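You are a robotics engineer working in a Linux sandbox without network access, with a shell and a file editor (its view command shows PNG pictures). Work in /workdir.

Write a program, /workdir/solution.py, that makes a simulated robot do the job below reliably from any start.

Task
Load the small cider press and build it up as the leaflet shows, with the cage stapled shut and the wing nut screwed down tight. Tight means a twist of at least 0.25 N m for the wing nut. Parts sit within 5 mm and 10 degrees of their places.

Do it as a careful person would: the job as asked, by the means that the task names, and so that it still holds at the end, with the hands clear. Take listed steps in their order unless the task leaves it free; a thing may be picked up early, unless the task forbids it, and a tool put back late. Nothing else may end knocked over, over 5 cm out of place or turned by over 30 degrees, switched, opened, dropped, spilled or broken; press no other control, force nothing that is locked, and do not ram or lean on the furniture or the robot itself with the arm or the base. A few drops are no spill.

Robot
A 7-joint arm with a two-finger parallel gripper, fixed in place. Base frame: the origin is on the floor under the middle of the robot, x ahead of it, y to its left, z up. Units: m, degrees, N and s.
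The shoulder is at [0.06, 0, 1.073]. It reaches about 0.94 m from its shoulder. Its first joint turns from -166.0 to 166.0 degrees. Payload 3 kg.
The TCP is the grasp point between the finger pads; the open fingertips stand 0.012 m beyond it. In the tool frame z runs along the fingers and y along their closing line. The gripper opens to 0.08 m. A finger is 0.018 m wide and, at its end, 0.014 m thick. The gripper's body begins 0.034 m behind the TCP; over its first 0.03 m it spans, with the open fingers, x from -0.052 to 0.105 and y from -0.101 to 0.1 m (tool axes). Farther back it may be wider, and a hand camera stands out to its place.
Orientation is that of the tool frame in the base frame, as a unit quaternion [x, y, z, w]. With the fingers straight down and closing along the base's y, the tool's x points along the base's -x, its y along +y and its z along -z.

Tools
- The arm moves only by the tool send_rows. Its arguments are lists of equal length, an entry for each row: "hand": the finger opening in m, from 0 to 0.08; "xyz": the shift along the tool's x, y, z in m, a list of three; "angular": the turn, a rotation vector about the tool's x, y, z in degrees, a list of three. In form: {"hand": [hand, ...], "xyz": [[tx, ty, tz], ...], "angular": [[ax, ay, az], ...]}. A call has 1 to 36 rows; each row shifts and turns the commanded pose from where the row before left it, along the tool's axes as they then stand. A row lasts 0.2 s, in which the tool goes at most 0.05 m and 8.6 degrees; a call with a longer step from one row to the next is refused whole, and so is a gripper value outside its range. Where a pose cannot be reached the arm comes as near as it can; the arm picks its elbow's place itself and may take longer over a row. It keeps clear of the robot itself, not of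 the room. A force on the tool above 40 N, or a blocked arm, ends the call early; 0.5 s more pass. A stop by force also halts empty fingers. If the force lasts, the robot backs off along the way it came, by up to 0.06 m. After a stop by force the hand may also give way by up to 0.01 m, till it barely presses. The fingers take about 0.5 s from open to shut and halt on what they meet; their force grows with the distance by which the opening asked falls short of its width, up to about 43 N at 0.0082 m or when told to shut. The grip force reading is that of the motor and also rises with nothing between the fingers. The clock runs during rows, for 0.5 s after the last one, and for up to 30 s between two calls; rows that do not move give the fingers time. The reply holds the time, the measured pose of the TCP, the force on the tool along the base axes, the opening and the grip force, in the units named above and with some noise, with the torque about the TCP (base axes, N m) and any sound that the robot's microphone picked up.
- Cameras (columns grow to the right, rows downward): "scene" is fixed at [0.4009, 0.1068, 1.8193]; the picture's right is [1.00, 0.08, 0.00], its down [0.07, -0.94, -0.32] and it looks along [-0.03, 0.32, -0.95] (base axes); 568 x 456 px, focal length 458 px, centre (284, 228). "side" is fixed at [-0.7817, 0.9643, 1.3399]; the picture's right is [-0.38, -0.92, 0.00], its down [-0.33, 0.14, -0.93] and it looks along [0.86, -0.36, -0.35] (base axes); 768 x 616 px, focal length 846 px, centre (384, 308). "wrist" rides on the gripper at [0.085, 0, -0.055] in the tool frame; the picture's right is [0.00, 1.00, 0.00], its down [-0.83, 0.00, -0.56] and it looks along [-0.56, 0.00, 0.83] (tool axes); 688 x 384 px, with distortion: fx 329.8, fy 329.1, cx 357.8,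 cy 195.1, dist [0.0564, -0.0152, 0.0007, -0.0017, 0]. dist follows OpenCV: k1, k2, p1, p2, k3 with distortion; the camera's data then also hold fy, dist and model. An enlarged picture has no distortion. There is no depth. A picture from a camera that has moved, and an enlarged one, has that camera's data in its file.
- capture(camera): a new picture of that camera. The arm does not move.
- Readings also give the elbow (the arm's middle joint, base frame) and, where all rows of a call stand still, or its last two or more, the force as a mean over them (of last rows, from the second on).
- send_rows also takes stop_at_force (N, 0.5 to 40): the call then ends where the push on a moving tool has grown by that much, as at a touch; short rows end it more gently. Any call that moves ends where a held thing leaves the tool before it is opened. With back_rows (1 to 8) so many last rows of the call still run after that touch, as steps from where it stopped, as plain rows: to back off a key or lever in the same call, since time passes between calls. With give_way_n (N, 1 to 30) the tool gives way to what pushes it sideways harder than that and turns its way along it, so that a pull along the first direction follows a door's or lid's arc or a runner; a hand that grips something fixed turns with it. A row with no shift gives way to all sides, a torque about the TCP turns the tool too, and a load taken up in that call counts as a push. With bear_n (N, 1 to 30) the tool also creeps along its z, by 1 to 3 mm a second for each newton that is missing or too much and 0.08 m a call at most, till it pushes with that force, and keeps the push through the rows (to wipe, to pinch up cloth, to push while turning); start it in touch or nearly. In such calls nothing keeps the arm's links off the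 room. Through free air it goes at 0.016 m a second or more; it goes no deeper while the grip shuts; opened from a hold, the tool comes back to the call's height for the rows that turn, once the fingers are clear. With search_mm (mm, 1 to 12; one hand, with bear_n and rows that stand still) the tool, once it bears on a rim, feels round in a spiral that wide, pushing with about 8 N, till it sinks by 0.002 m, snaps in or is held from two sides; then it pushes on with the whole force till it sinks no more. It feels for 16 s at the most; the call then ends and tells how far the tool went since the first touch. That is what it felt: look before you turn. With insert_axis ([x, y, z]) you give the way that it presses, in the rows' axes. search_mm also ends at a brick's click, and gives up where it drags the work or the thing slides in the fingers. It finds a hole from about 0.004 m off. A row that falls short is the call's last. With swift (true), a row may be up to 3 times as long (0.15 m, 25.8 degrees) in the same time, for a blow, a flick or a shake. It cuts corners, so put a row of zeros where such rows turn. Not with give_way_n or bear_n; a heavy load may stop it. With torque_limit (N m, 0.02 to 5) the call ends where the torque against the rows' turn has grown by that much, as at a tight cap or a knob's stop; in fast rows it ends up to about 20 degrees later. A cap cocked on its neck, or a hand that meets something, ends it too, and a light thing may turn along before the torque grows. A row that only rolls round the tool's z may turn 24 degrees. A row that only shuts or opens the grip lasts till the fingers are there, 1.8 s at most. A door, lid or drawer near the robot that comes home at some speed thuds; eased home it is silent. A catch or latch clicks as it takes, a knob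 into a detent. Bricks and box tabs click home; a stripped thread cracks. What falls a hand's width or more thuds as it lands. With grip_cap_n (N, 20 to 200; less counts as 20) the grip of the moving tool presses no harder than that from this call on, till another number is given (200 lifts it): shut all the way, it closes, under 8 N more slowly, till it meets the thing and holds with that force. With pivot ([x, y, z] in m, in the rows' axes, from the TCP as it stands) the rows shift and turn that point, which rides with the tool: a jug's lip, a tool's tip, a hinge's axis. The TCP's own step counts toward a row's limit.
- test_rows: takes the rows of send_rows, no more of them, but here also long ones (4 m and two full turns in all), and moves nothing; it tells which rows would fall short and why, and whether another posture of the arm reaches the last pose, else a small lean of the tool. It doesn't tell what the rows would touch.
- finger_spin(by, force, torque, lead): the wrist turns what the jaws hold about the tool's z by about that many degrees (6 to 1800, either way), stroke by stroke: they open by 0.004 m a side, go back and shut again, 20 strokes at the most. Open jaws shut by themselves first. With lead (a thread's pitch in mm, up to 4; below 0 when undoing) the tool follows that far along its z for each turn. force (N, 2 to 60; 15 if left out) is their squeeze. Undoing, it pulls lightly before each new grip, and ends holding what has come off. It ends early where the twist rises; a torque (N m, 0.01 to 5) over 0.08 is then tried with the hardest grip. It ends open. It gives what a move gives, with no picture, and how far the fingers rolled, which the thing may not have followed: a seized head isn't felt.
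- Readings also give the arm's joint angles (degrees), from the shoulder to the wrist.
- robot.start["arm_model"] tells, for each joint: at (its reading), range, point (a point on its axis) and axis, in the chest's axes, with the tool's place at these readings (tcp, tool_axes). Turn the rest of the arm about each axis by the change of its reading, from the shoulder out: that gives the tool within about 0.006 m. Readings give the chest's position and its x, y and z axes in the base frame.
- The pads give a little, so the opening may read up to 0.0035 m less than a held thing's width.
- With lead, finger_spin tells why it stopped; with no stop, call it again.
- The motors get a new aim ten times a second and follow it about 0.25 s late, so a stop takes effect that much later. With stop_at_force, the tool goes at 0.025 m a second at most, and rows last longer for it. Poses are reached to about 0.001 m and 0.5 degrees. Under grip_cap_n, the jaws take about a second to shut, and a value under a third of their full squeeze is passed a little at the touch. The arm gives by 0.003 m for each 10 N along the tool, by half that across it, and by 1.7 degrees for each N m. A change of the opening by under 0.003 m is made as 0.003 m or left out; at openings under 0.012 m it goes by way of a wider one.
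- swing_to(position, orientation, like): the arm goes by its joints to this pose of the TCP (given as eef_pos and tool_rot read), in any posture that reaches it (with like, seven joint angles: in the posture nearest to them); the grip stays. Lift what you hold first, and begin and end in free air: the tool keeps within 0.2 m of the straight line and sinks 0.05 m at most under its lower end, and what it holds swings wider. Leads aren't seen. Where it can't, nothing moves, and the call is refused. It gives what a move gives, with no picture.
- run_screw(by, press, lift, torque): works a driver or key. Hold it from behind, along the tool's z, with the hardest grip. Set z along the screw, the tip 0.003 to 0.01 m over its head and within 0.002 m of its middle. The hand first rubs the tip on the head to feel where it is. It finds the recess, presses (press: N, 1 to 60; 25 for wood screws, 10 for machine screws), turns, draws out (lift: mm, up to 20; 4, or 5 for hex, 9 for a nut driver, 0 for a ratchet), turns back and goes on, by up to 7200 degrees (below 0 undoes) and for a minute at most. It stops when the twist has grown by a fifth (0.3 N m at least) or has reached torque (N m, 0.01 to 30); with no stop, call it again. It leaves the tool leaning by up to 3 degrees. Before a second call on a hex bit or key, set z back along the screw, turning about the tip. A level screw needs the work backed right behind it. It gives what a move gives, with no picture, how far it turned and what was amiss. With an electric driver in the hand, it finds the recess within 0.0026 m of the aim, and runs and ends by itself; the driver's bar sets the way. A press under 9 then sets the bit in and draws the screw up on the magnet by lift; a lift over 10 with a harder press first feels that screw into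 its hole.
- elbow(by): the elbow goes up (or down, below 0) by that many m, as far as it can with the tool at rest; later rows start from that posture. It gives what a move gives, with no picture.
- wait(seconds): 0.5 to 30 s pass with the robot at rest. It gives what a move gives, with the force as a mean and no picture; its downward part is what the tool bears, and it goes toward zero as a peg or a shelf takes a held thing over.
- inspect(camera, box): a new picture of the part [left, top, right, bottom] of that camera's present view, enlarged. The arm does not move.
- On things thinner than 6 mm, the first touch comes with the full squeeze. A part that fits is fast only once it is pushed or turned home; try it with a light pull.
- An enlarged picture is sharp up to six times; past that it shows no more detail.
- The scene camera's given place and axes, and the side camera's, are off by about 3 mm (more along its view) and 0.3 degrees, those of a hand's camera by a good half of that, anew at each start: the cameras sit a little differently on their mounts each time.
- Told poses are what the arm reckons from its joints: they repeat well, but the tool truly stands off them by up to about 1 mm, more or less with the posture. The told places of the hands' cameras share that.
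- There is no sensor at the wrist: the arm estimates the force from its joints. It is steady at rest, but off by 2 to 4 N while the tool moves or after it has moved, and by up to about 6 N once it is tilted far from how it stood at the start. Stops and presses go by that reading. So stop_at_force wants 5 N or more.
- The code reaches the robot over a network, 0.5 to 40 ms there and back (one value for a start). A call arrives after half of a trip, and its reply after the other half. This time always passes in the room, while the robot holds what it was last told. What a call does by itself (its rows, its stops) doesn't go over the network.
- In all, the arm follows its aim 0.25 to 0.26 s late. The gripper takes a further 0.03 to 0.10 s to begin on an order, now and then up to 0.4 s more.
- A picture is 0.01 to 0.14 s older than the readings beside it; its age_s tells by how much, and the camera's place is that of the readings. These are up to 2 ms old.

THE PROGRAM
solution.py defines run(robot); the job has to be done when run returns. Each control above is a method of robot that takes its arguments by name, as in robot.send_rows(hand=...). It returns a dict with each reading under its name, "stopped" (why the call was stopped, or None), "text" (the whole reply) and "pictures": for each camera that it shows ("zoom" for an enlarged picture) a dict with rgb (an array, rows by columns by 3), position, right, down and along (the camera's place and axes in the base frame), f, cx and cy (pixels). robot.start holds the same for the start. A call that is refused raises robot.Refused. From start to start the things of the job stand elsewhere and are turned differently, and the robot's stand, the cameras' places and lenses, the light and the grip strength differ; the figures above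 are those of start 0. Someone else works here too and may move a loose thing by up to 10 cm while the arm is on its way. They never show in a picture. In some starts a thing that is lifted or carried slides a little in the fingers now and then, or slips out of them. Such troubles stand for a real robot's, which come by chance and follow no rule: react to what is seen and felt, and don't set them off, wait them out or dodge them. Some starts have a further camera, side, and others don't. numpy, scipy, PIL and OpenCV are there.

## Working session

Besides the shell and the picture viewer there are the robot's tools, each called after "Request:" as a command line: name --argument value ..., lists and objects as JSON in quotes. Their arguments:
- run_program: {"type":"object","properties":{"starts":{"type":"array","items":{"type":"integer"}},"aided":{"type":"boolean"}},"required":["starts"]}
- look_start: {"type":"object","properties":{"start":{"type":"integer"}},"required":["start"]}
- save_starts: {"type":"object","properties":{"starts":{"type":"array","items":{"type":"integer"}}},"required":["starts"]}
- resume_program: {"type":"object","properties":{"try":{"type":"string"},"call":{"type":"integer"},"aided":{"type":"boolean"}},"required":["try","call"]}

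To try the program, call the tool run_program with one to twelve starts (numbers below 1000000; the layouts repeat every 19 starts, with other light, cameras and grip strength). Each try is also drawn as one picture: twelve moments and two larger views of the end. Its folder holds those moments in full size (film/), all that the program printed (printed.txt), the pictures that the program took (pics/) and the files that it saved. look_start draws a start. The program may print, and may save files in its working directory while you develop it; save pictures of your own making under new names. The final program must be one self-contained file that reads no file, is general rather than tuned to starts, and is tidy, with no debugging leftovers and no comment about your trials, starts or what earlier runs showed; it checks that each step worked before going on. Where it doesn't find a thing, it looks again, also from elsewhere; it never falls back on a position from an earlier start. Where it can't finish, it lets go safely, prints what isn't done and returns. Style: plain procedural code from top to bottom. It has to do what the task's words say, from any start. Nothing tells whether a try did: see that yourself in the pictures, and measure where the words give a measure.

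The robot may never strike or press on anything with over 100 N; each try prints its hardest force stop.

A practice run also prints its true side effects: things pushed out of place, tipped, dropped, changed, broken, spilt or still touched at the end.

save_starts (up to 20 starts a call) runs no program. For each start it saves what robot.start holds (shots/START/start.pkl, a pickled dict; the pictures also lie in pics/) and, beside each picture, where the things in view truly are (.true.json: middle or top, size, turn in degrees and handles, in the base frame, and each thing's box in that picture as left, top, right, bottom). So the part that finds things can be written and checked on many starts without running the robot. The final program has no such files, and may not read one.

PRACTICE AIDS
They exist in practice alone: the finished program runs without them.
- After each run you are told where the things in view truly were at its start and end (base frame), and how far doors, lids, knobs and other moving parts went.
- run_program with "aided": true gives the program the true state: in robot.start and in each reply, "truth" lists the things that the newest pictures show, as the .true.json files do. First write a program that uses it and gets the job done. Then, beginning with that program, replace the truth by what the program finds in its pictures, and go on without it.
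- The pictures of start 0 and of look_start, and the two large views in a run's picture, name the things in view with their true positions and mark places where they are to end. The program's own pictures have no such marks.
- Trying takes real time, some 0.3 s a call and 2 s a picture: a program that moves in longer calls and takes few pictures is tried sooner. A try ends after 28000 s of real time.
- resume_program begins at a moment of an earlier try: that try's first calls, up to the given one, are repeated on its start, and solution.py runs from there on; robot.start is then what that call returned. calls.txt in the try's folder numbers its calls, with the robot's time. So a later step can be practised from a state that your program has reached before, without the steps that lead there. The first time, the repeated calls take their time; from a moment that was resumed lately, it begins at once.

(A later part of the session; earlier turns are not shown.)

```bash
cd /workdir && wc -l src/*.py && ls dev runs | head -100
```

```text
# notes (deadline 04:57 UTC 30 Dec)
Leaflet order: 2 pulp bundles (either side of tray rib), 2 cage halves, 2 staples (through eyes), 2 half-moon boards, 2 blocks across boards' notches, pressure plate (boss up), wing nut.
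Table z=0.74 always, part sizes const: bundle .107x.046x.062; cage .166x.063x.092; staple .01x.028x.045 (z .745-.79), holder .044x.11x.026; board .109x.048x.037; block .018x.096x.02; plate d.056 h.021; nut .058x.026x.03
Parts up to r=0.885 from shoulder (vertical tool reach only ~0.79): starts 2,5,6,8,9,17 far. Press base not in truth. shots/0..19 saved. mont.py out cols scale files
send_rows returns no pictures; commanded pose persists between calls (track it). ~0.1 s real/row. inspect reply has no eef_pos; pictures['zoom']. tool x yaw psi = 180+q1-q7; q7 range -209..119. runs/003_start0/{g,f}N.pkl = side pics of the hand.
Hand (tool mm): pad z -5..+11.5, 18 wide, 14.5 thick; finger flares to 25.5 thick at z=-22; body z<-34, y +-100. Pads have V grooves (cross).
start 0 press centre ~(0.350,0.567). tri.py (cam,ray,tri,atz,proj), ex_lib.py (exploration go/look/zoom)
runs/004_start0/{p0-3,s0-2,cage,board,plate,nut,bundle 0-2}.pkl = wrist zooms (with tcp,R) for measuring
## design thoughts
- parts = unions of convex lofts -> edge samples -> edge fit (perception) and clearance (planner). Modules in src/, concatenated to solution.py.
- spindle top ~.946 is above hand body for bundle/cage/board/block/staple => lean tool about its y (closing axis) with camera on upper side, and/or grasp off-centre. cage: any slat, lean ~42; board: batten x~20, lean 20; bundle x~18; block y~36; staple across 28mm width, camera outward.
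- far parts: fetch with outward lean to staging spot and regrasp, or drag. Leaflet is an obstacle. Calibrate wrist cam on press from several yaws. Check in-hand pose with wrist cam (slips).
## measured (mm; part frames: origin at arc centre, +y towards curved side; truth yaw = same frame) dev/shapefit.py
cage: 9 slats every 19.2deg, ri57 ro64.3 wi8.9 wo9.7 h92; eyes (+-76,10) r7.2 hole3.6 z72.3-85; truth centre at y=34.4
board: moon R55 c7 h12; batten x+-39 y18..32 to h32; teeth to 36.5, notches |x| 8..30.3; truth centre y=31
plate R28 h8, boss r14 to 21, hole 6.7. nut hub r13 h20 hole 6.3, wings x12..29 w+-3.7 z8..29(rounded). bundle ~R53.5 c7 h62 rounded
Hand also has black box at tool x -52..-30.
press (frame: rib along x, spout at -y; start0 = (353.2,566.1) yaw -45.1): R86 Ri82.3 rim top 52, floor ~40, bottom 36; spindle r6 top ~201 (tip r4, chamfer 4); rib w6.4 r8..52.5, thin rib w2.3 to 72; lugs at 45deg r67.5-76.6 +-6 (sloped tops); spout +-9 to y=-106
stack (above table): bundle top 102, cage top 132, eyes 112-125, staple head 125-149, board plate 114, notch floor 134, block top 154, plate top 175, nut 175-205
bundle design R54 c8. staple: head 10x28x24, legs r2.4 at y+-10, 21 long pointed; grip width reads 0.028
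leaflet: bottom edge 418 long, top 135 back, 270 high; yaw differs from press by some degrees
hand tool mm: body x+-18 z-34..-102 (hull maybe +-31 at -93); box x-52..-30 y+-16 z-81..-45; camera cube centre(92,0,-66) lowest(95,-49); link7 r44 z<-110, knob towards (+x,-y)
plan: cage approaches sideways low (bottom 14 above floor), overshoot 2mm inward to push bundle in. Board play +-1.5, block +-2. carry low, straight over the table.
src/a_head,b_shapes written; dev/load.py execs src/* and gives truth(s), start(s), from_truth
   19 src/a_head.py
  249 src/b_shapes.py
  356 src/c_arm.py
  209 src/d_vision.py
  176 src/e_find.py
  327 src/f_plan.py
  200 src/g_look.py
  247 src/h_handle.py
   90 src/i_run.py
 1873 total
dev:
calib.pkl
colour.py
ed.py
fixed.pkl
load.py
m2.py
mounts.pkl
press.pkl
resume.py
shapefit.py
t1.py
t10.py
t11.py
t12.py
t13.py
t14.py
t15.py
t16.py
t17.py
t18.py
t19.py
t2.py
t20.py
t3.py
t4.py
t5.py
t6.py
t7.py
t8.py
t9.py
t_collect.py
trace.py
x_elbow.py
x_screw.py
x_window.py

runs:
002_start0
003_start0
004_start0
005_start0
006_start0
006_start1
006_start2
007_start0
007_start1
008_start12
008_start13
008_start17
008_start3
008_start4
008_start8
008_start9
009_start10
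009_start11
009_start14
009_start15
009_start16
009_start18
009_start5
009_start6
009_start7
010_start1
011_start1
012_start1
012_start3
013_start1
013_start13
014_start13
015_start1
015_start13
016_start13
017_start13
018_start13
019_start13
020_start13
021_start1
021_start2
021_start3
021_start4
022_start1
022_start2
022_start3
022_start4
023_start11
023_start5
023_start6
023_start7
023_start8
023_start9
024_start8
025_start0
026_start0
027_start19
027_start21
027_start25
027_start26
027_start28
027_start29
```

```bash
cd /workdir && cat src/a_head.py src/b_shapes.py src/c_arm.py
```

```text
"""Load a small cider press and build it up as its leaflet shows.

Every thing is modelled as a few convex solids. Their edges are fitted to the
pictures to find the parts, on the bench, in the hand and in the press, and the
same solids give the clearances from which grasps and ways are chosen.
Shapes are written in mm; everything else is in m, N and degrees.
"""
from itertools import product

import cv2
import numpy as np
from numpy.linalg import inv as inverse
from scipy.sparse.csgraph import dijkstra
from scipy.spatial import ConvexHull
from scipy.spatial.transform import Rotation

MM = 0.001
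BENCH = 0.74


# ---------------------------------------------------------------- poses

def shift(x=0.0, y=0.0, z=0.0):
    pose = np.eye(4)
    pose[:3, 3] = x, y, z
    return pose


def turn(x=0.0, y=0.0, z=0.0):
    """The pose of a rotation vector in degrees."""
    pose = np.eye(4)
    pose[:3, :3] = cv2.Rodrigues(np.radians([x, y, z]))[0]
    return pose


def raised(pose, height):
    return shift(z=height) @ pose


def apply(pose, points):
    return np.asarray(points) @ pose[:3, :3].T + pose[:3, 3]


def rotation_of(pose):
    return Rotation.from_matrix(pose[:3, :3]).as_rotvec(degrees=True)


def yaw_of(pose):
    return np.degrees(np.arctan2(pose[1, 0], pose[0, 0]))


def tilt_of(pose):
    return np.degrees(np.arccos(np.clip(pose[2, 2], -1, 1)))


def wrap(angle):
    return (angle + 180) % 360 - 180


def apart(a, b):
    """Distance and angle between two poses."""
    return np.linalg.norm(a[:3, 3] - b[:3, 3]), np.linalg.norm(rotation_of(inverse(a) @ b))


def between(a, b, share):
    out = a @ turn(*(share * rotation_of(inverse(a) @ b)))
    out[:3, 3] = a[:3, 3] + share * (b[:3, 3] - a[:3, 3])
    return out


def unit(vectors):
    return vectors / (np.linalg.norm(vectors, axis=-1, keepdims=True) + 1e-12)


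# ---------------------------------------------------------------- shapes

def circle(radius, x=0, y=0, corners=32):
    angles = np.arange(corners) * 2 * np.pi / corners
    return np.c_[x + radius * np.cos(angles), y + radius * np.sin(angles)]


def rectangle(x0, x1, y0, y1):
    return np.array([[x0, y0], [x1, y0], [x1, y1], [x0, y1]], float)


def half_moon(radius, flat):
    first = np.arcsin(flat / radius)
    angles = np.linspace(first, np.pi - first, 17)
    return radius * np.c_[np.cos(angles), np.sin(angles)]


def spun(outline, angle):
    return outline @ turn(z=angle)[:2, :2].T


def level(outline, z):
    return np.c_[outline, np.full(len(outline), z)]


def prism(outline, z0, z1):
    return np.vstack([level(outline, z0), level(outline, z1)])


def box(x0, x1, y0, y1, z0, z1):
    return prism(rectangle(x0, x1, y0, y1), z0, z1)


def loop(outline, z):
    """A closed line drawn on a level face."""
    return level(np.vstack([outline, outline[:1]]), z)


def make_shape(solids, lines=(), hoops=(), plain=(), step=1.5, crease=35):
    """Face planes and edge samples of the convex hulls of some point sets.

    An edge between faces that meet at less than the crease angle shows only
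    as an outline. Lines are edges drawn on faces that look up, and hoops are
    edges drawn on faces that look away from the z axis. Plain solids show no edges.
    """
    edges, planes = [], []
    solids, shown = [*solids, *plain], len(solids)
    for number, points in enumerate(solids):
        hull = ConvexHull(points * MM)
        normals = hull.equations[:, :3]
        planes.append(np.unique(hull.equations.round(6), axis=0))
        for i, (corners, neighbours) in enumerate(zip(hull.simplices, hull.neighbors)):
            for k, j in enumerate(neighbours):
                bend = normals[i] @ normals[j]
                if i < j and bend < 0.99995 and number < shown:
                    a, b = hull.points[np.delete(corners, k)]
                    edges.append((a, b, normals[i], normals[j], bend < np.cos(np.radians(crease))))
    up = np.array([0.0, 0.0, 1.0])
    for line in lines:
        edges += [(a * MM, b * MM, up, -up, True) for a, b in zip(line[:-1], line[1:])]
    for line in hoops:
        edges += [(a * MM, b * MM, *[unit((a + b) * [1, 1, 0])] * 2, True) for a, b in zip(line[:-1], line[1:])]
    a, b, left, right, sharp = map(np.array, zip(*edges))
    counts = np.maximum(1, np.round(np.linalg.norm(b - a, axis=1) / (step * MM))).astype(int)
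    edge = np.repeat(np.arange(len(edges)), counts)
    share = np.concatenate([(np.arange(n) + 0.5) / n for n in counts])
    points = a[edge] + share[:, None] * (b - a)[edge]
    corners = np.vstack(solids) * MM
    cells = np.unique((points / (3 * MM)).round(), axis=0, return_index=True)[1]
    low, high = corners.min(0), corners.max(0)
    return dict(points=points, along=unit(b - a)[edge], left=left[edge], right=right[edge], sharp=sharp[edge],
                solids=[s * MM for s in solids], corners=corners, probes=np.vstack([corners, points[cells]]),
                planes=np.vstack(planes), first=np.cumsum([0] + [len(p) for p in planes[:-1]]),
                low=low, high=high, middle=(low + high) / 2, radius=np.linalg.norm(high - low) / 2)


def rounded(x0, x1, y0, y1, z0, z1, r):
    """A box with its edges rounded off."""
    sets = [(r, r, 0), (r, 0, r), (0, r, r), (r, 0.3 * r, 0.3 * r), (0.3 * r, r, 0.3 * r), (0.3 * r, 0.3 * r, r)]
    return np.vstack([box(x0 + a, x1 - a, y0 + b, y1 - b, z0 + c, z1 - c) for a, b, c in sets])


def bundle_layer(inset, z):
    tips = np.array([[50.5 - inset, 8.9 + inset], [47 - inset, 8 + inset]])
    return level(np.vstack([half_moon(54 - inset, 12.5 + inset / 2), tips, tips * [-1, 1]]), z)


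FLOOR, SPINDLE_TOP = 44, 201
SLAT_ANGLES = 19.2 * np.arange(-4, 5)
EYE_X, EYE_Y, EYE_TOP = 76, 10, 85
LEG_LENGTH = 21
UPRIGHT = (0, 0, -1)

SHAPES = {
    'press': make_shape(
        [np.vstack([prism(circle(6.1, corners=24), 48, SPINDLE_TOP - 4), level(circle(4.1, corners=24), SPINDLE_TOP)])],
        [loop(circle(radius, corners=48), 53) for radius in (86, 81.85)]
        + [loop(spun(rectangle(*r), a), 48) for r in ((8, 52.1, -6.5, 6.5), (52.1, 72.1, -2.5, 2.5)) for a in (0, 180)],
        plain=[prism(circle(85.9, corners=48), 36, 48), box(-12, 12, -106, -80, 36, 53)]
        + [prism(spun(rectangle(81, 84.3, -17, 17), a), 48, 52.9) for a in np.arange(0, 360, 22.5)]
        + [np.vstack([level(spun(rectangle(66, 96, -10, 10), a), 0), level(spun(rectangle(66, 78, -10, 10), a), 36)]) for a in (-30, 90, 210)]),
    'leaflet': make_shape([np.array([[x, y, z] for x in (-209, 209) for y, z in ((0, 0), (0, 4), (135, 270), (190, 0))], float)],
                          step=4),
    'bundle': make_shape(
        [np.vstack([bundle_layer(*layer) for layer in ((5, 0), (1.5, 1.5), (0, 5), (0, 57), (1.5, 60.5), (5, 62))])],
        [level(np.array([[x, 12], [x, 47]]), 62) for x in (-18, 18)], crease=60),
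    'cage': make_shape(
        [prism(spun(np.array([[-8.9, 57], [8.9, 57], [9.7, 64.3], [-9.7, 64.3]]), a), 0, 92) for a in SLAT_ANGLES]
        + [prism(circle(7.2, x, EYE_Y, 20), 72.3, EYE_TOP) for x in (-EYE_X, EYE_X)],
        [loop(circle(3.6, x, EYE_Y, 16), EYE_TOP) for x in (-EYE_X, EYE_X)],
        [level(half_moon(65.5, 5), z) for z in (11.5, 24.5, 72.5)]),
    'staple': make_shape(
        [rounded(-5, 5, -14, 14, 0, 24, 2.5)]
        + [np.vstack([prism(circle(2.4, 0, y, 12), 4 - LEG_LENGTH, 0), level(circle(0.7, 0, y, 12), -LEG_LENGTH)])
           for y in (-EYE_Y, EYE_Y)], step=0.8, crease=60),
    'holder': make_shape([box(-22, 22, -55, 55, 0, 26)]),
    'board': make_shape(
        [prism(half_moon(55, 7), 0, 12), box(-39, 39, 18, 32, 12, 32)]
        + [box(x0, x1, 18, 32, 32, 36.5) for x0, x1 in ((-39, -30.3), (-8, 8), (30.3, 39))]),
    'block': make_shape([box(-9, 9, -48, 48, 0, 20)]),
    'plate': make_shape([prism(circle(28), 0, 8), prism(circle(14), 8, 21)], [loop(circle(6.7), 21)], step=1),
    'nut': make_shape([prism(circle(13), 0, 20), rounded(11, 29, -4, 4, 7.5, 30, 3), rounded(-29, -11, -4, 4, 7.5, 30, 3)],
                      [loop(circle(6.3), 20)], step=1, crease=60),
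}

# The gripper in the tool frame: body, the box and the camera on it, and the last link. A finger is given at no opening.
HAND = make_shape([
    np.vstack([box(-15.5, 15.5, -92, 92, -35, -34), box(-18, 18, -101, 101, -102, -42), prism(circle(32, corners=12), -110, -92)]),
    box(-52, -29, -16, 16, -81, -44),
    np.array([[x, y, z] for x, z in ((95, -48), (109, -67), (89, -84), (74, -65)) for y in (-14, 14)], float),
    np.array([[x, y, z] for x, z in ((30, -92), (32, -101), (82, -79), (78, -69)) for y in (-6, 6)], float),
    prism(circle(45, corners=12), -220, -110), prism(spun(rectangle(0, 94, -30, 30), -45), -148, -110)], step=3)
FINGER = make_shape([
    np.vstack([box(-9, 9, 0, 14.5, -5.5, 9.7), box(-6.7, 6.7, 0, 14.5, 0, 12)]),
    np.vstack([box(-9, 9, 7, 14.5, -6, -5.5), box(-10.3, 10.3, 10, 25.5, -34, -22)])])


def fingers(tool, opening):
    return [(FINGER, tool @ turn(z=angle) @ shift(y=opening / 2)) for angle in (0, 180)]


def gripper(tool, opening):
    return [(HAND, tool)] + fingers(tool, opening)


def body(thing):
    return SHAPES[thing['kind']], thing['pose']


def middle_of(thing):
    return apply(thing['pose'], SHAPES[thing['kind']]['middle'])


def resting(kind, down):
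    """The pose of a part that lies on the level 0, with its middle over the origin and a direction of its frame pointing down."""
    down, shape = unit(np.add(down, [1e-6, 0, 0])), SHAPES[kind]
    pose = turn(*unit(np.cross(down, [0, 0, -1])) * np.degrees(np.arccos(-down[2])))
    return shift(*-apply(pose, shape['middle'])[:2], -apply(pose, shape['corners'])[:, 2].min()) @ pose


def down_of(thing):
    return -thing['pose'][2, :3]


def fallen(thing):
    return tilt_of(thing['pose']) > 20


def gap_to_points(shape, points, most):
    """Distance of the nearest point from a shape, in the shape's frame; never more than most."""
    near = points[((points > shape['low'] - most) & (points < shape['high'] + most)).all(1)]
    if not len(near):
        return most
    heights = near @ shape['planes'][:, :3].T + shape['planes'][:, 3]
    return min(most, np.maximum.reduceat(heights, shape['first'], axis=1).min())


def clearance(movers, obstacles, most=0.02):
    """The least gap between two lists of (shape, pose); below 0 where they overlap."""
    for shape, pose in movers:
        centre = apply(pose, shape['middle'])
        for other, other_pose in obstacles:
            reach = max(most, 0.001)
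            if np.linalg.norm(centre - apply(other_pose, other['middle'])) < shape['radius'] + other['radius'] + reach:
                relative = inverse(other_pose) @ pose
                most = min(most, gap_to_points(other, apply(relative, shape['probes']), reach),
                           gap_to_points(shape, apply(inverse(relative), other['probes']), reach))
    return most


def lowest(bodies):
    """Height of the lowest corner above the bench."""
    return min(apply(pose, shape['corners'])[:, 2].min() for shape, pose in bodies) - BENCH


# ---------------------------------------------------------------- the arm

REACH = 0.7145  # from the shoulder to the wrist joint, with the elbow still a little bent
# The forearm as balls: how far back from the wrist joint, how far along that joint's axis, and the radius.
FOREARM = np.array([[0, 0, 66], [0, 75, 60], [70, 80, 50], [135, 65, 50], [190, 15, 64], [270, 0, 62]]) * MM


def read_arm(w, reply):
    """Take the readings of a reply into the world's state."""
    tool = shift(*reply['eef_pos'])
    tool[:3, :3] = Rotation.from_quat(reply['tool_rot']).as_matrix()
    w.update(tool=tool, joints=np.array(reply['joint angles'], float), width=reply['grip_width'],
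             force=np.array(reply.get('mean force', reply['force']), float), moment=np.array(reply['moment'], float),
             stopped=reply['stopped'], said=reply['text'])


def arm_chain(start):
    """Joint axes and tool pose in the base frame, at the readings of the start."""
    model = start['arm_model']
    chest = shift(*start['chest position'])
    chest[:3, :3] = np.array(start['chest axes']).T
    tool = shift(*model['tcp'])
    tool[:3, :3] = Rotation.from_matrix(np.array(model['tool_axes']).T).as_matrix()
    return dict(at=np.array(model['at']), limits=np.array(model['range']), points=apply(chest, model['point']),
                axes=unit(np.array(model['axis']) @ chest[:3, :3].T), tool=chest @ tool)


def forward(chain, joints):
    """Tool pose, and the point and axis of each joint, at these joint angles."""
    rotation, offset = np.eye(3), np.zeros(3)
    points, axes = np.empty((7, 3)), np.empty((7, 3))
    for i, angle in enumerate(np.radians(joints - chain['at'])):
        points[i], axes[i] = rotation @ chain['points'][i] + offset, rotation @ chain['axes'][i]
        rotation = rotation @ cv2.Rodrigues(chain['axes'][i] * angle)[0]
        offset = points[i] - rotation @ chain['points'][i]
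    moved = shift(*offset)
    moved[:3, :3] = rotation
    return moved @ chain['tool'], points, axes


def solve_joints(chain, pose, joints, swivel=0.8):
    """Joint angles near the given ones that reach a pose with some room to spare, or None."""
    if wrist_distance(chain, pose) > REACH + 0.002:
        return None
    low, high = chain['limits'].T + np.array([[6], [-6]])
    low[3] = 33
    joints, ease = np.clip(joints, low, high), np.array([1, 1, swivel, 1, 1, 1, 1])
    for _ in range(40):
        now, points, axes = forward(chain, joints)
        twist = cv2.Rodrigues(pose[:3, :3] @ now[:3, :3].T)[0].ravel()
        error = np.r_[pose[:3, 3] - now[:3, 3], 0.3 * twist]
        if np.linalg.norm(error) < 0.0005:
            return joints
        jacobian = np.vstack([np.cross(axes, now[:3, 3] - points).T, 0.3 * axes.T]) * ease
        step = jacobian.T @ np.linalg.solve(jacobian @ jacobian.T + 2e-5 * np.eye(6), error) * ease
        joints = np.clip(joints + np.degrees(step) / max(1, np.abs(step).max() / 0.35), low, high)
    return None


def wrist_distance(chain, pose):
    """The least distance from the shoulder to the wrist joint with the tool at a pose."""
    behind = inverse(pose)[:3] @ np.r_[chain['points'][0], 1] - [0, 0, -0.207]
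    return np.hypot(np.hypot(behind[0], behind[1]) - 0.088, behind[2])


def bearing(chain, point):
    """Direction and level distance of a point from the shoulder."""
    x, y = (point - chain['points'][0])[:2]
    return np.degrees(np.arctan2(y, x)), np.hypot(x, y)


def elbow_aside(chain, joints):
    """How far the elbow stands from the upright plane through the shoulder and the wrist."""
    points = forward(chain, joints)[1]
    return abs((points[3] - points[0]) @ turn(z=bearing(chain, points[4])[0])[:3, 1])


def twist_and_lean(pose):
    """Split a tool's orientation into a yaw and a lean from straight down."""
    axis = np.cross([0, 0, -1], pose[:3, 2])
    lean = unit(axis) * np.degrees(np.arccos(np.clip(-pose[2, 2], -1, 1)))
    yaw = yaw_of(turn(*-lean) @ pose)
    return yaw, turn(z=-yaw)[:3, :3] @ lean


def tool_pose(point, yaw, lean=0.0):
    """The tool at a point, its x towards yaw; a lean above 0 lifts the camera's side."""
    return shift(*point) @ turn(z=yaw) @ turn(x=180) @ turn(y=lean)


def posture(chain, pose):
    """The usual posture for a pose, elbow up, or None where it is out of reach."""
    azimuth = bearing(chain, apply(pose, [0, 0, -0.207]))[0]
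    roll = wrap(225 + azimuth - twist_and_lean(pose)[0]) - 45
    for seed in [roll] + ([roll - 360 * np.sign(roll + 45)] if abs(roll + 45) > 150 else []):
        joints = solve_joints(chain, pose, np.array([azimuth, 35, 0, 90, 0, 55, seed]), swivel=0.2)
        if joints is not None and elbow_aside(chain, joints) < 0.08:
            return joints
    return None


def arm_clearance(chain, joints, obstacles, most):
    """The least gap between the forearm and wrist, taken as balls, and the obstacles or the bench."""
    _, points, axes = forward(chain, joints)
    balls = np.vstack([points[4] + FOREARM[:, :2] @ [-axes[4], axes[5]], points[6] - np.outer([0.09, 0.145], axes[6])])
    radii = np.r_[FOREARM[:, 2], 0.052, 0.054]
    for shape, pose in obstacles:
        local = apply(inverse(pose), balls)
        for ball, radius in zip(local, radii):
            if np.linalg.norm(ball - shape['middle']) < shape['radius'] + radius + most:
                nearest = np.linalg.norm(ball - shape['probes'], axis=1).min()
                if shape['radius'] > 0.2:
                    nearest = min(nearest, gap_to_points(shape, ball[None], 0.1))
                most = min(most, nearest - radius)
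    return min(most, (balls[:, 2] - radii).min() - BENCH)


def send(w, poses, opening=None, **options):
    """Send one row for each pose. Returns False if the call was stopped."""
    if opening is not None:
        w['opening'] = float(np.clip(opening, 0, 0.08))
    for first in range(0, len(poses), 36):
        rows = poses[first:first + 36]
        steps = [inverse(a) @ b for a, b in zip([w['aim']] + rows, rows)]
        read_arm(w, w['robot'].send_rows(hand=[w['opening']] * len(steps), xyz=[s[:3, 3].tolist() for s in steps],
                                         angular=[rotation_of(s).tolist() for s in steps], **options))
        distance, angle = apart(rows[-1], w['tool'])
        if w['stopped'] or distance > 0.012 or angle > 4:
            w['aim'] = w['tool']
            return False
        w['aim'] = rows[-1]
        if 'leant on' in w['said']:
            w['stopped'] = 'the arm touched something'
            return False
    return True


def move(w, poses, step=0.04, opening=None, **options):
    """Go through the poses in rows of at most this length (one, or one for each pose). Returns False if stopped on the way."""
    poses = [w['aim']] + list(poses)
    distances, angles = np.transpose(list(map(apart, poses, poses[1:])))
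    lengths = np.maximum(distances / step, angles / np.minimum(8, 1 + 250 * step))
    rows, done = [], 0
    for i in range(1, len(poses)):
        bends = i == len(poses) - 1 or unit(poses[i][:3, 3] - poses[i - 1][:3, 3]) @ unit(poses[i + 1][:3, 3] - poses[i][:3, 3]) < 0.95
        if bends:
            marks = np.r_[0, np.cumsum(lengths[done:i])] + 1e-9 * np.arange(i - done + 1)
            count = max(1, int(np.ceil(marks[-1] - 1e-6)))
            for place in np.interp(np.arange(1, count + 1) * marks[-1] / count, marks, np.arange(done, i + 1)):
                k = min(int(place), i - 1)
                rows.append(between(poses[k], poses[k + 1], place - k))
            done = i
    return send(w, rows, opening, **options)


def settle(w):
    """In free air, take up what is left between the pose aimed at and the one reached."""
    goal = w['aim']
    for _ in range(2):
        distance, angle = apart(goal, w['tool'])
        if distance < 0.0006 and angle < 0.45:
            break
        w['aim'] = between(goal, w['tool'], 0.8)
        if not send(w, [goal, goal], stop_at_force=8):
            break


def set_fingers(w, opening, **options):
    send(w, [w['aim']], opening, **options)


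def obstacles_of(w, without=()):
    return [body(t) for t in w['things'] if t is not w['held'] and not any(t is other for other in without)]


def carried(w, tool):
    """The gripper and what it holds, with the tool at a pose."""
    bodies = gripper(tool, max(w['width'], w['opening']))
    if w['held']:
        bodies.append((SHAPES[w['held']['kind']], tool @ w['held']['in_hand']))
    return bodies


# ---------------------------------------------------------------- finding a way

PER_DEGREE = 0.004  # a state is the tool's point, yaw and lean, the angles counted as this many m a degree


def state_of(chain, pose, joints):
    """The state of a pose. Its yaw is not wrapped, so that it tells how the last joint stands."""
    yaw, lean = twist_and_lean(pose)
    near = 180 + bearing(chain, pose[:3, 3])[0] - joints[6]
    return np.r_[pose[:3, 3], np.r_[near + wrap(yaw - near), lean[:2]] * PER_DEGREE]


def pose_of(state):
    return shift(*state[:3]) @ turn(z=state[3] / PER_DEGREE) @ turn(*state[4:] / PER_DEGREE) @ turn(x=180)


def room_at(w, pose, obstacles):
    bodies = carried(w, pose)
    return min(clearance(bodies, obstacles), lowest(bodies), bearing(w['chain'], pose[:3, 3])[1] - 0.3)


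def joints_at(w, state, obstacles, joints=None):
    """Joint angles that reach a state with the arm clear, or None."""
    chain, azimuth = w['chain'], bearing(w['chain'], state[:3])[0]
    if joints is None:
        joints = np.array([azimuth, 35, 0, 90, 0, 55, 180 + azimuth - state[3] / PER_DEGREE])
    joints = solve_joints(chain, pose_of(state), joints, swivel=0.4)
    return joints if joints is not None and arm_clearance(chain, joints, obstacles, 0.005) >= 0.004 else None


def leg_between(w, a, b, obstacles, needed):
    """The (pose, room) pairs along a straight line between two (state, joints), or else the state at which it is blocked."""
    (start, joints), (end, last_joints) = a, b
    length, done, states, rooms = np.linalg.norm(end - start), 0.0, [], [0.008]
    while done < length:
        done = min(length, done + max(0.008, 1.6 * rooms[-1]))
        states.append(start + (end - start) * done / length)
        rooms.append(room_at(w, pose_of(states[-1]), obstacles))
        if rooms[-1] < needed(states[-1]):
            return None, states[-1]
    for state in states:
        joints = joints_at(w, state, obstacles, joints)
        if joints is None:
            return None, state
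    if abs(joints[6] - last_joints[6]) > 90:
        return None, (start + end) / 2
    return list(zip(map(pose_of, states), rooms[1:])), None


def passes_near(states, point):
    """For each two states, whether the line between them passes near a point."""
    lines, offsets = states - states[:, None], (point - states)[:, None]
    shares = np.clip((lines * offsets).sum(2) / ((lines ** 2).sum(2) + 1e-12), 0, 1)
    return np.linalg.norm(offsets - shares[..., None] * lines, axis=2) < 0.025


def via_states(chain, nodes, attempt):
    """States that a way may pass: at first in rows above the straight line, then scattered about those known to be free."""
    start, end = nodes[0][0], nodes[1][0]
    low, high = sorted((start[2], end[2]))
    if attempt == 0:
        heights = np.unique(np.r_[np.arange(high, low - 0.001, -0.035), np.arange(high, high + 0.2, 0.035)])
        shares = np.linspace(0, 1, int(np.clip(np.linalg.norm(end - start) / 0.13, 2, 7)) + 1)
        states = np.array([(start + share * (end - start)) * [1, 1, 0, 1, 1, 1] + [0, 0, z, 0, 0, 0] for share in shares for z in heights])
        pulls = np.zeros(len(states))
    else:
        chance = np.random.default_rng(attempt)
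        states = np.array([nodes[i][0] for i in chance.integers(len(nodes), size=50)])
        states += chance.normal([0, 0, 0.015, 0, 0, 0], [0.025, 0.025, 0.025, 0.06, 0.01, 0.03], states.shape)
        pulls = chance.uniform(0, 0.06, len(states))
    for state, pull in zip(states, pulls):
        azimuth, radius = bearing(chain, state[:3])
        wanted = max(radius - pull, min(0.42, bearing(chain, start[:3])[1], bearing(chain, end[:3])[1]))
        state[:2] += (wanted - radius) * turn(z=azimuth)[:2, 0]
    return states


def find_way(w, goal, goal_joints):
    """A short and low way to the goal, as (pose, room) pairs, or None.

    The best way through a net of states is tried leg by leg, and those near a
    block are shunned. Above its ends a way may be as narrow as it is there.
    """
    chain, obstacles = w['chain'], obstacles_of(w)
    nodes = [(state_of(chain, pose, joints), joints) for pose, joints in ((w['aim'], w['joints']), (goal, goal_joints))]
    columns = [[room_at(w, raised(pose, height), obstacles) for height in np.arange(0, 0.1, 0.015)] for pose in (w['aim'], goal)]
    ends = [(state, min(rooms[0], max(min(rooms), 0.003)) - 0.0015) for (state, _), rooms in zip(nodes, columns)]
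    legs = {}

    def needed(state):
        return min(0.016, *(room + 0.25 * np.linalg.norm(np.delete(state - end, 2)) for end, room in ends))

    for attempt in range(7):
        for state in via_states(chain, nodes, attempt):
            joints = joints_at(w, state, obstacles) if room_at(w, pose_of(state), obstacles) >= needed(state) else None
            if joints is not None:
                nodes.append((state, joints))
        states = np.array([state for state, _ in nodes])
        lengths, heights = np.linalg.norm(states - states[:, None], axis=2), (states[:, 2] + states[:, 2:3]) / 2 - BENCH
        plain = 0.02 + lengths * (1 + 4 * heights * bool(w['held']) + (1 + attempt) * lengths)
        costs = plain + 0.1 * sum(passes_near(states, block) for _, block in legs.values() if block is not None)
        for _ in range(80):
            for pair, (_, block) in legs.items():
                costs[pair] = plain[pair] if block is None else np.inf
            before, route = dijkstra(costs, indices=0, return_predecessors=True)[1], [1]
            if before[1] < 0:
                break
            while route[0]:
                route.insert(0, before[route[0]])
            for pair in zip(route, route[1:]):
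                if pair not in legs:
                    legs[pair] = leg_between(w, nodes[pair[0]], nodes[pair[1]], obstacles, needed)
                if legs[pair][1] is not None:
                    costs += 0.1 * passes_near(states, legs[pair][1])
                    break
            else:
                return [step for pair in zip(route, route[1:]) for step in legs[pair][0]]
    return None


def set_elbow(w):
    """Bring the elbow, which drifts as the tool moves, back to its usual place. Small swings keep the tool where it is."""
    chain, aim, first = w['chain'], w['aim'], w['joints']
    usual = posture(chain, aim)
    if usual is None or np.linalg.norm(forward(chain, usual)[1] - forward(chain, first)[1], axis=1)[3:5] @ [0.25, 1] < 0.012:
        return
    for share in np.linspace(0, 1, int(np.abs(usual - first).max() / 12) + 2)[1:]:
        like = solve_joints(chain, aim, first + share * (usual - first))
        if like is None or np.abs(like - w['joints']).max() > 25 or w['stopped']:
            return
        try:
            read_arm(w, w['robot'].swing_to(position=aim[:3, 3].tolist(), like=like.tolist(),
                                            orientation=Rotation.from_matrix(aim[:3, :3]).as_quat().tolist()))
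        except w['robot'].Refused:
            return
        w['aim'] = w['tool'] if w['stopped'] else aim


def safe_stretch(w, way):
    """How many steps of a way the arm can take before its drifting elbow has to be brought back."""
    chain, joints, obstacles = w['chain'], w['joints'], obstacles_of(w)
    for count, (pose, _) in enumerate(way):
        joints = solve_joints(chain, pose, joints, swivel=0.95)
        if count and (joints is None or elbow_aside(chain, joints) > 0.12):
            return count
        if joints is None:
            return 1
        room = arm_clearance(chain, joints, obstacles, 0.015)
        usual = posture(chain, pose) if room < 0.015 else None
        if usual is not None and arm_clearance(chain, usual, obstacles, 0.02) > room + 0.004:
            return max(1, count)
    return len(way)


def travel(w, goal):
    """Go to a pose round everything, slowly where there is little room. Returns False if it doesn't get there."""
    goal_joints = posture(w['chain'], goal)
    for _ in range(3):
        way, arrived = None if goal_joints is None else find_way(w, goal, goal_joints), True
        if way is None:
            return False
        while way and arrived:
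            count = safe_stretch(w, way)
            poses, rooms = zip(*way[:count])
            way, arrived = way[count:], move(w, poses, np.clip(2.2 * np.array(rooms), 0.008, 0.028 if w['held'] else 0.045))
            if not w['stopped']:
                set_elbow(w)
            if w['stopped']:
                return False
        if arrived:
            return True
    return False
```

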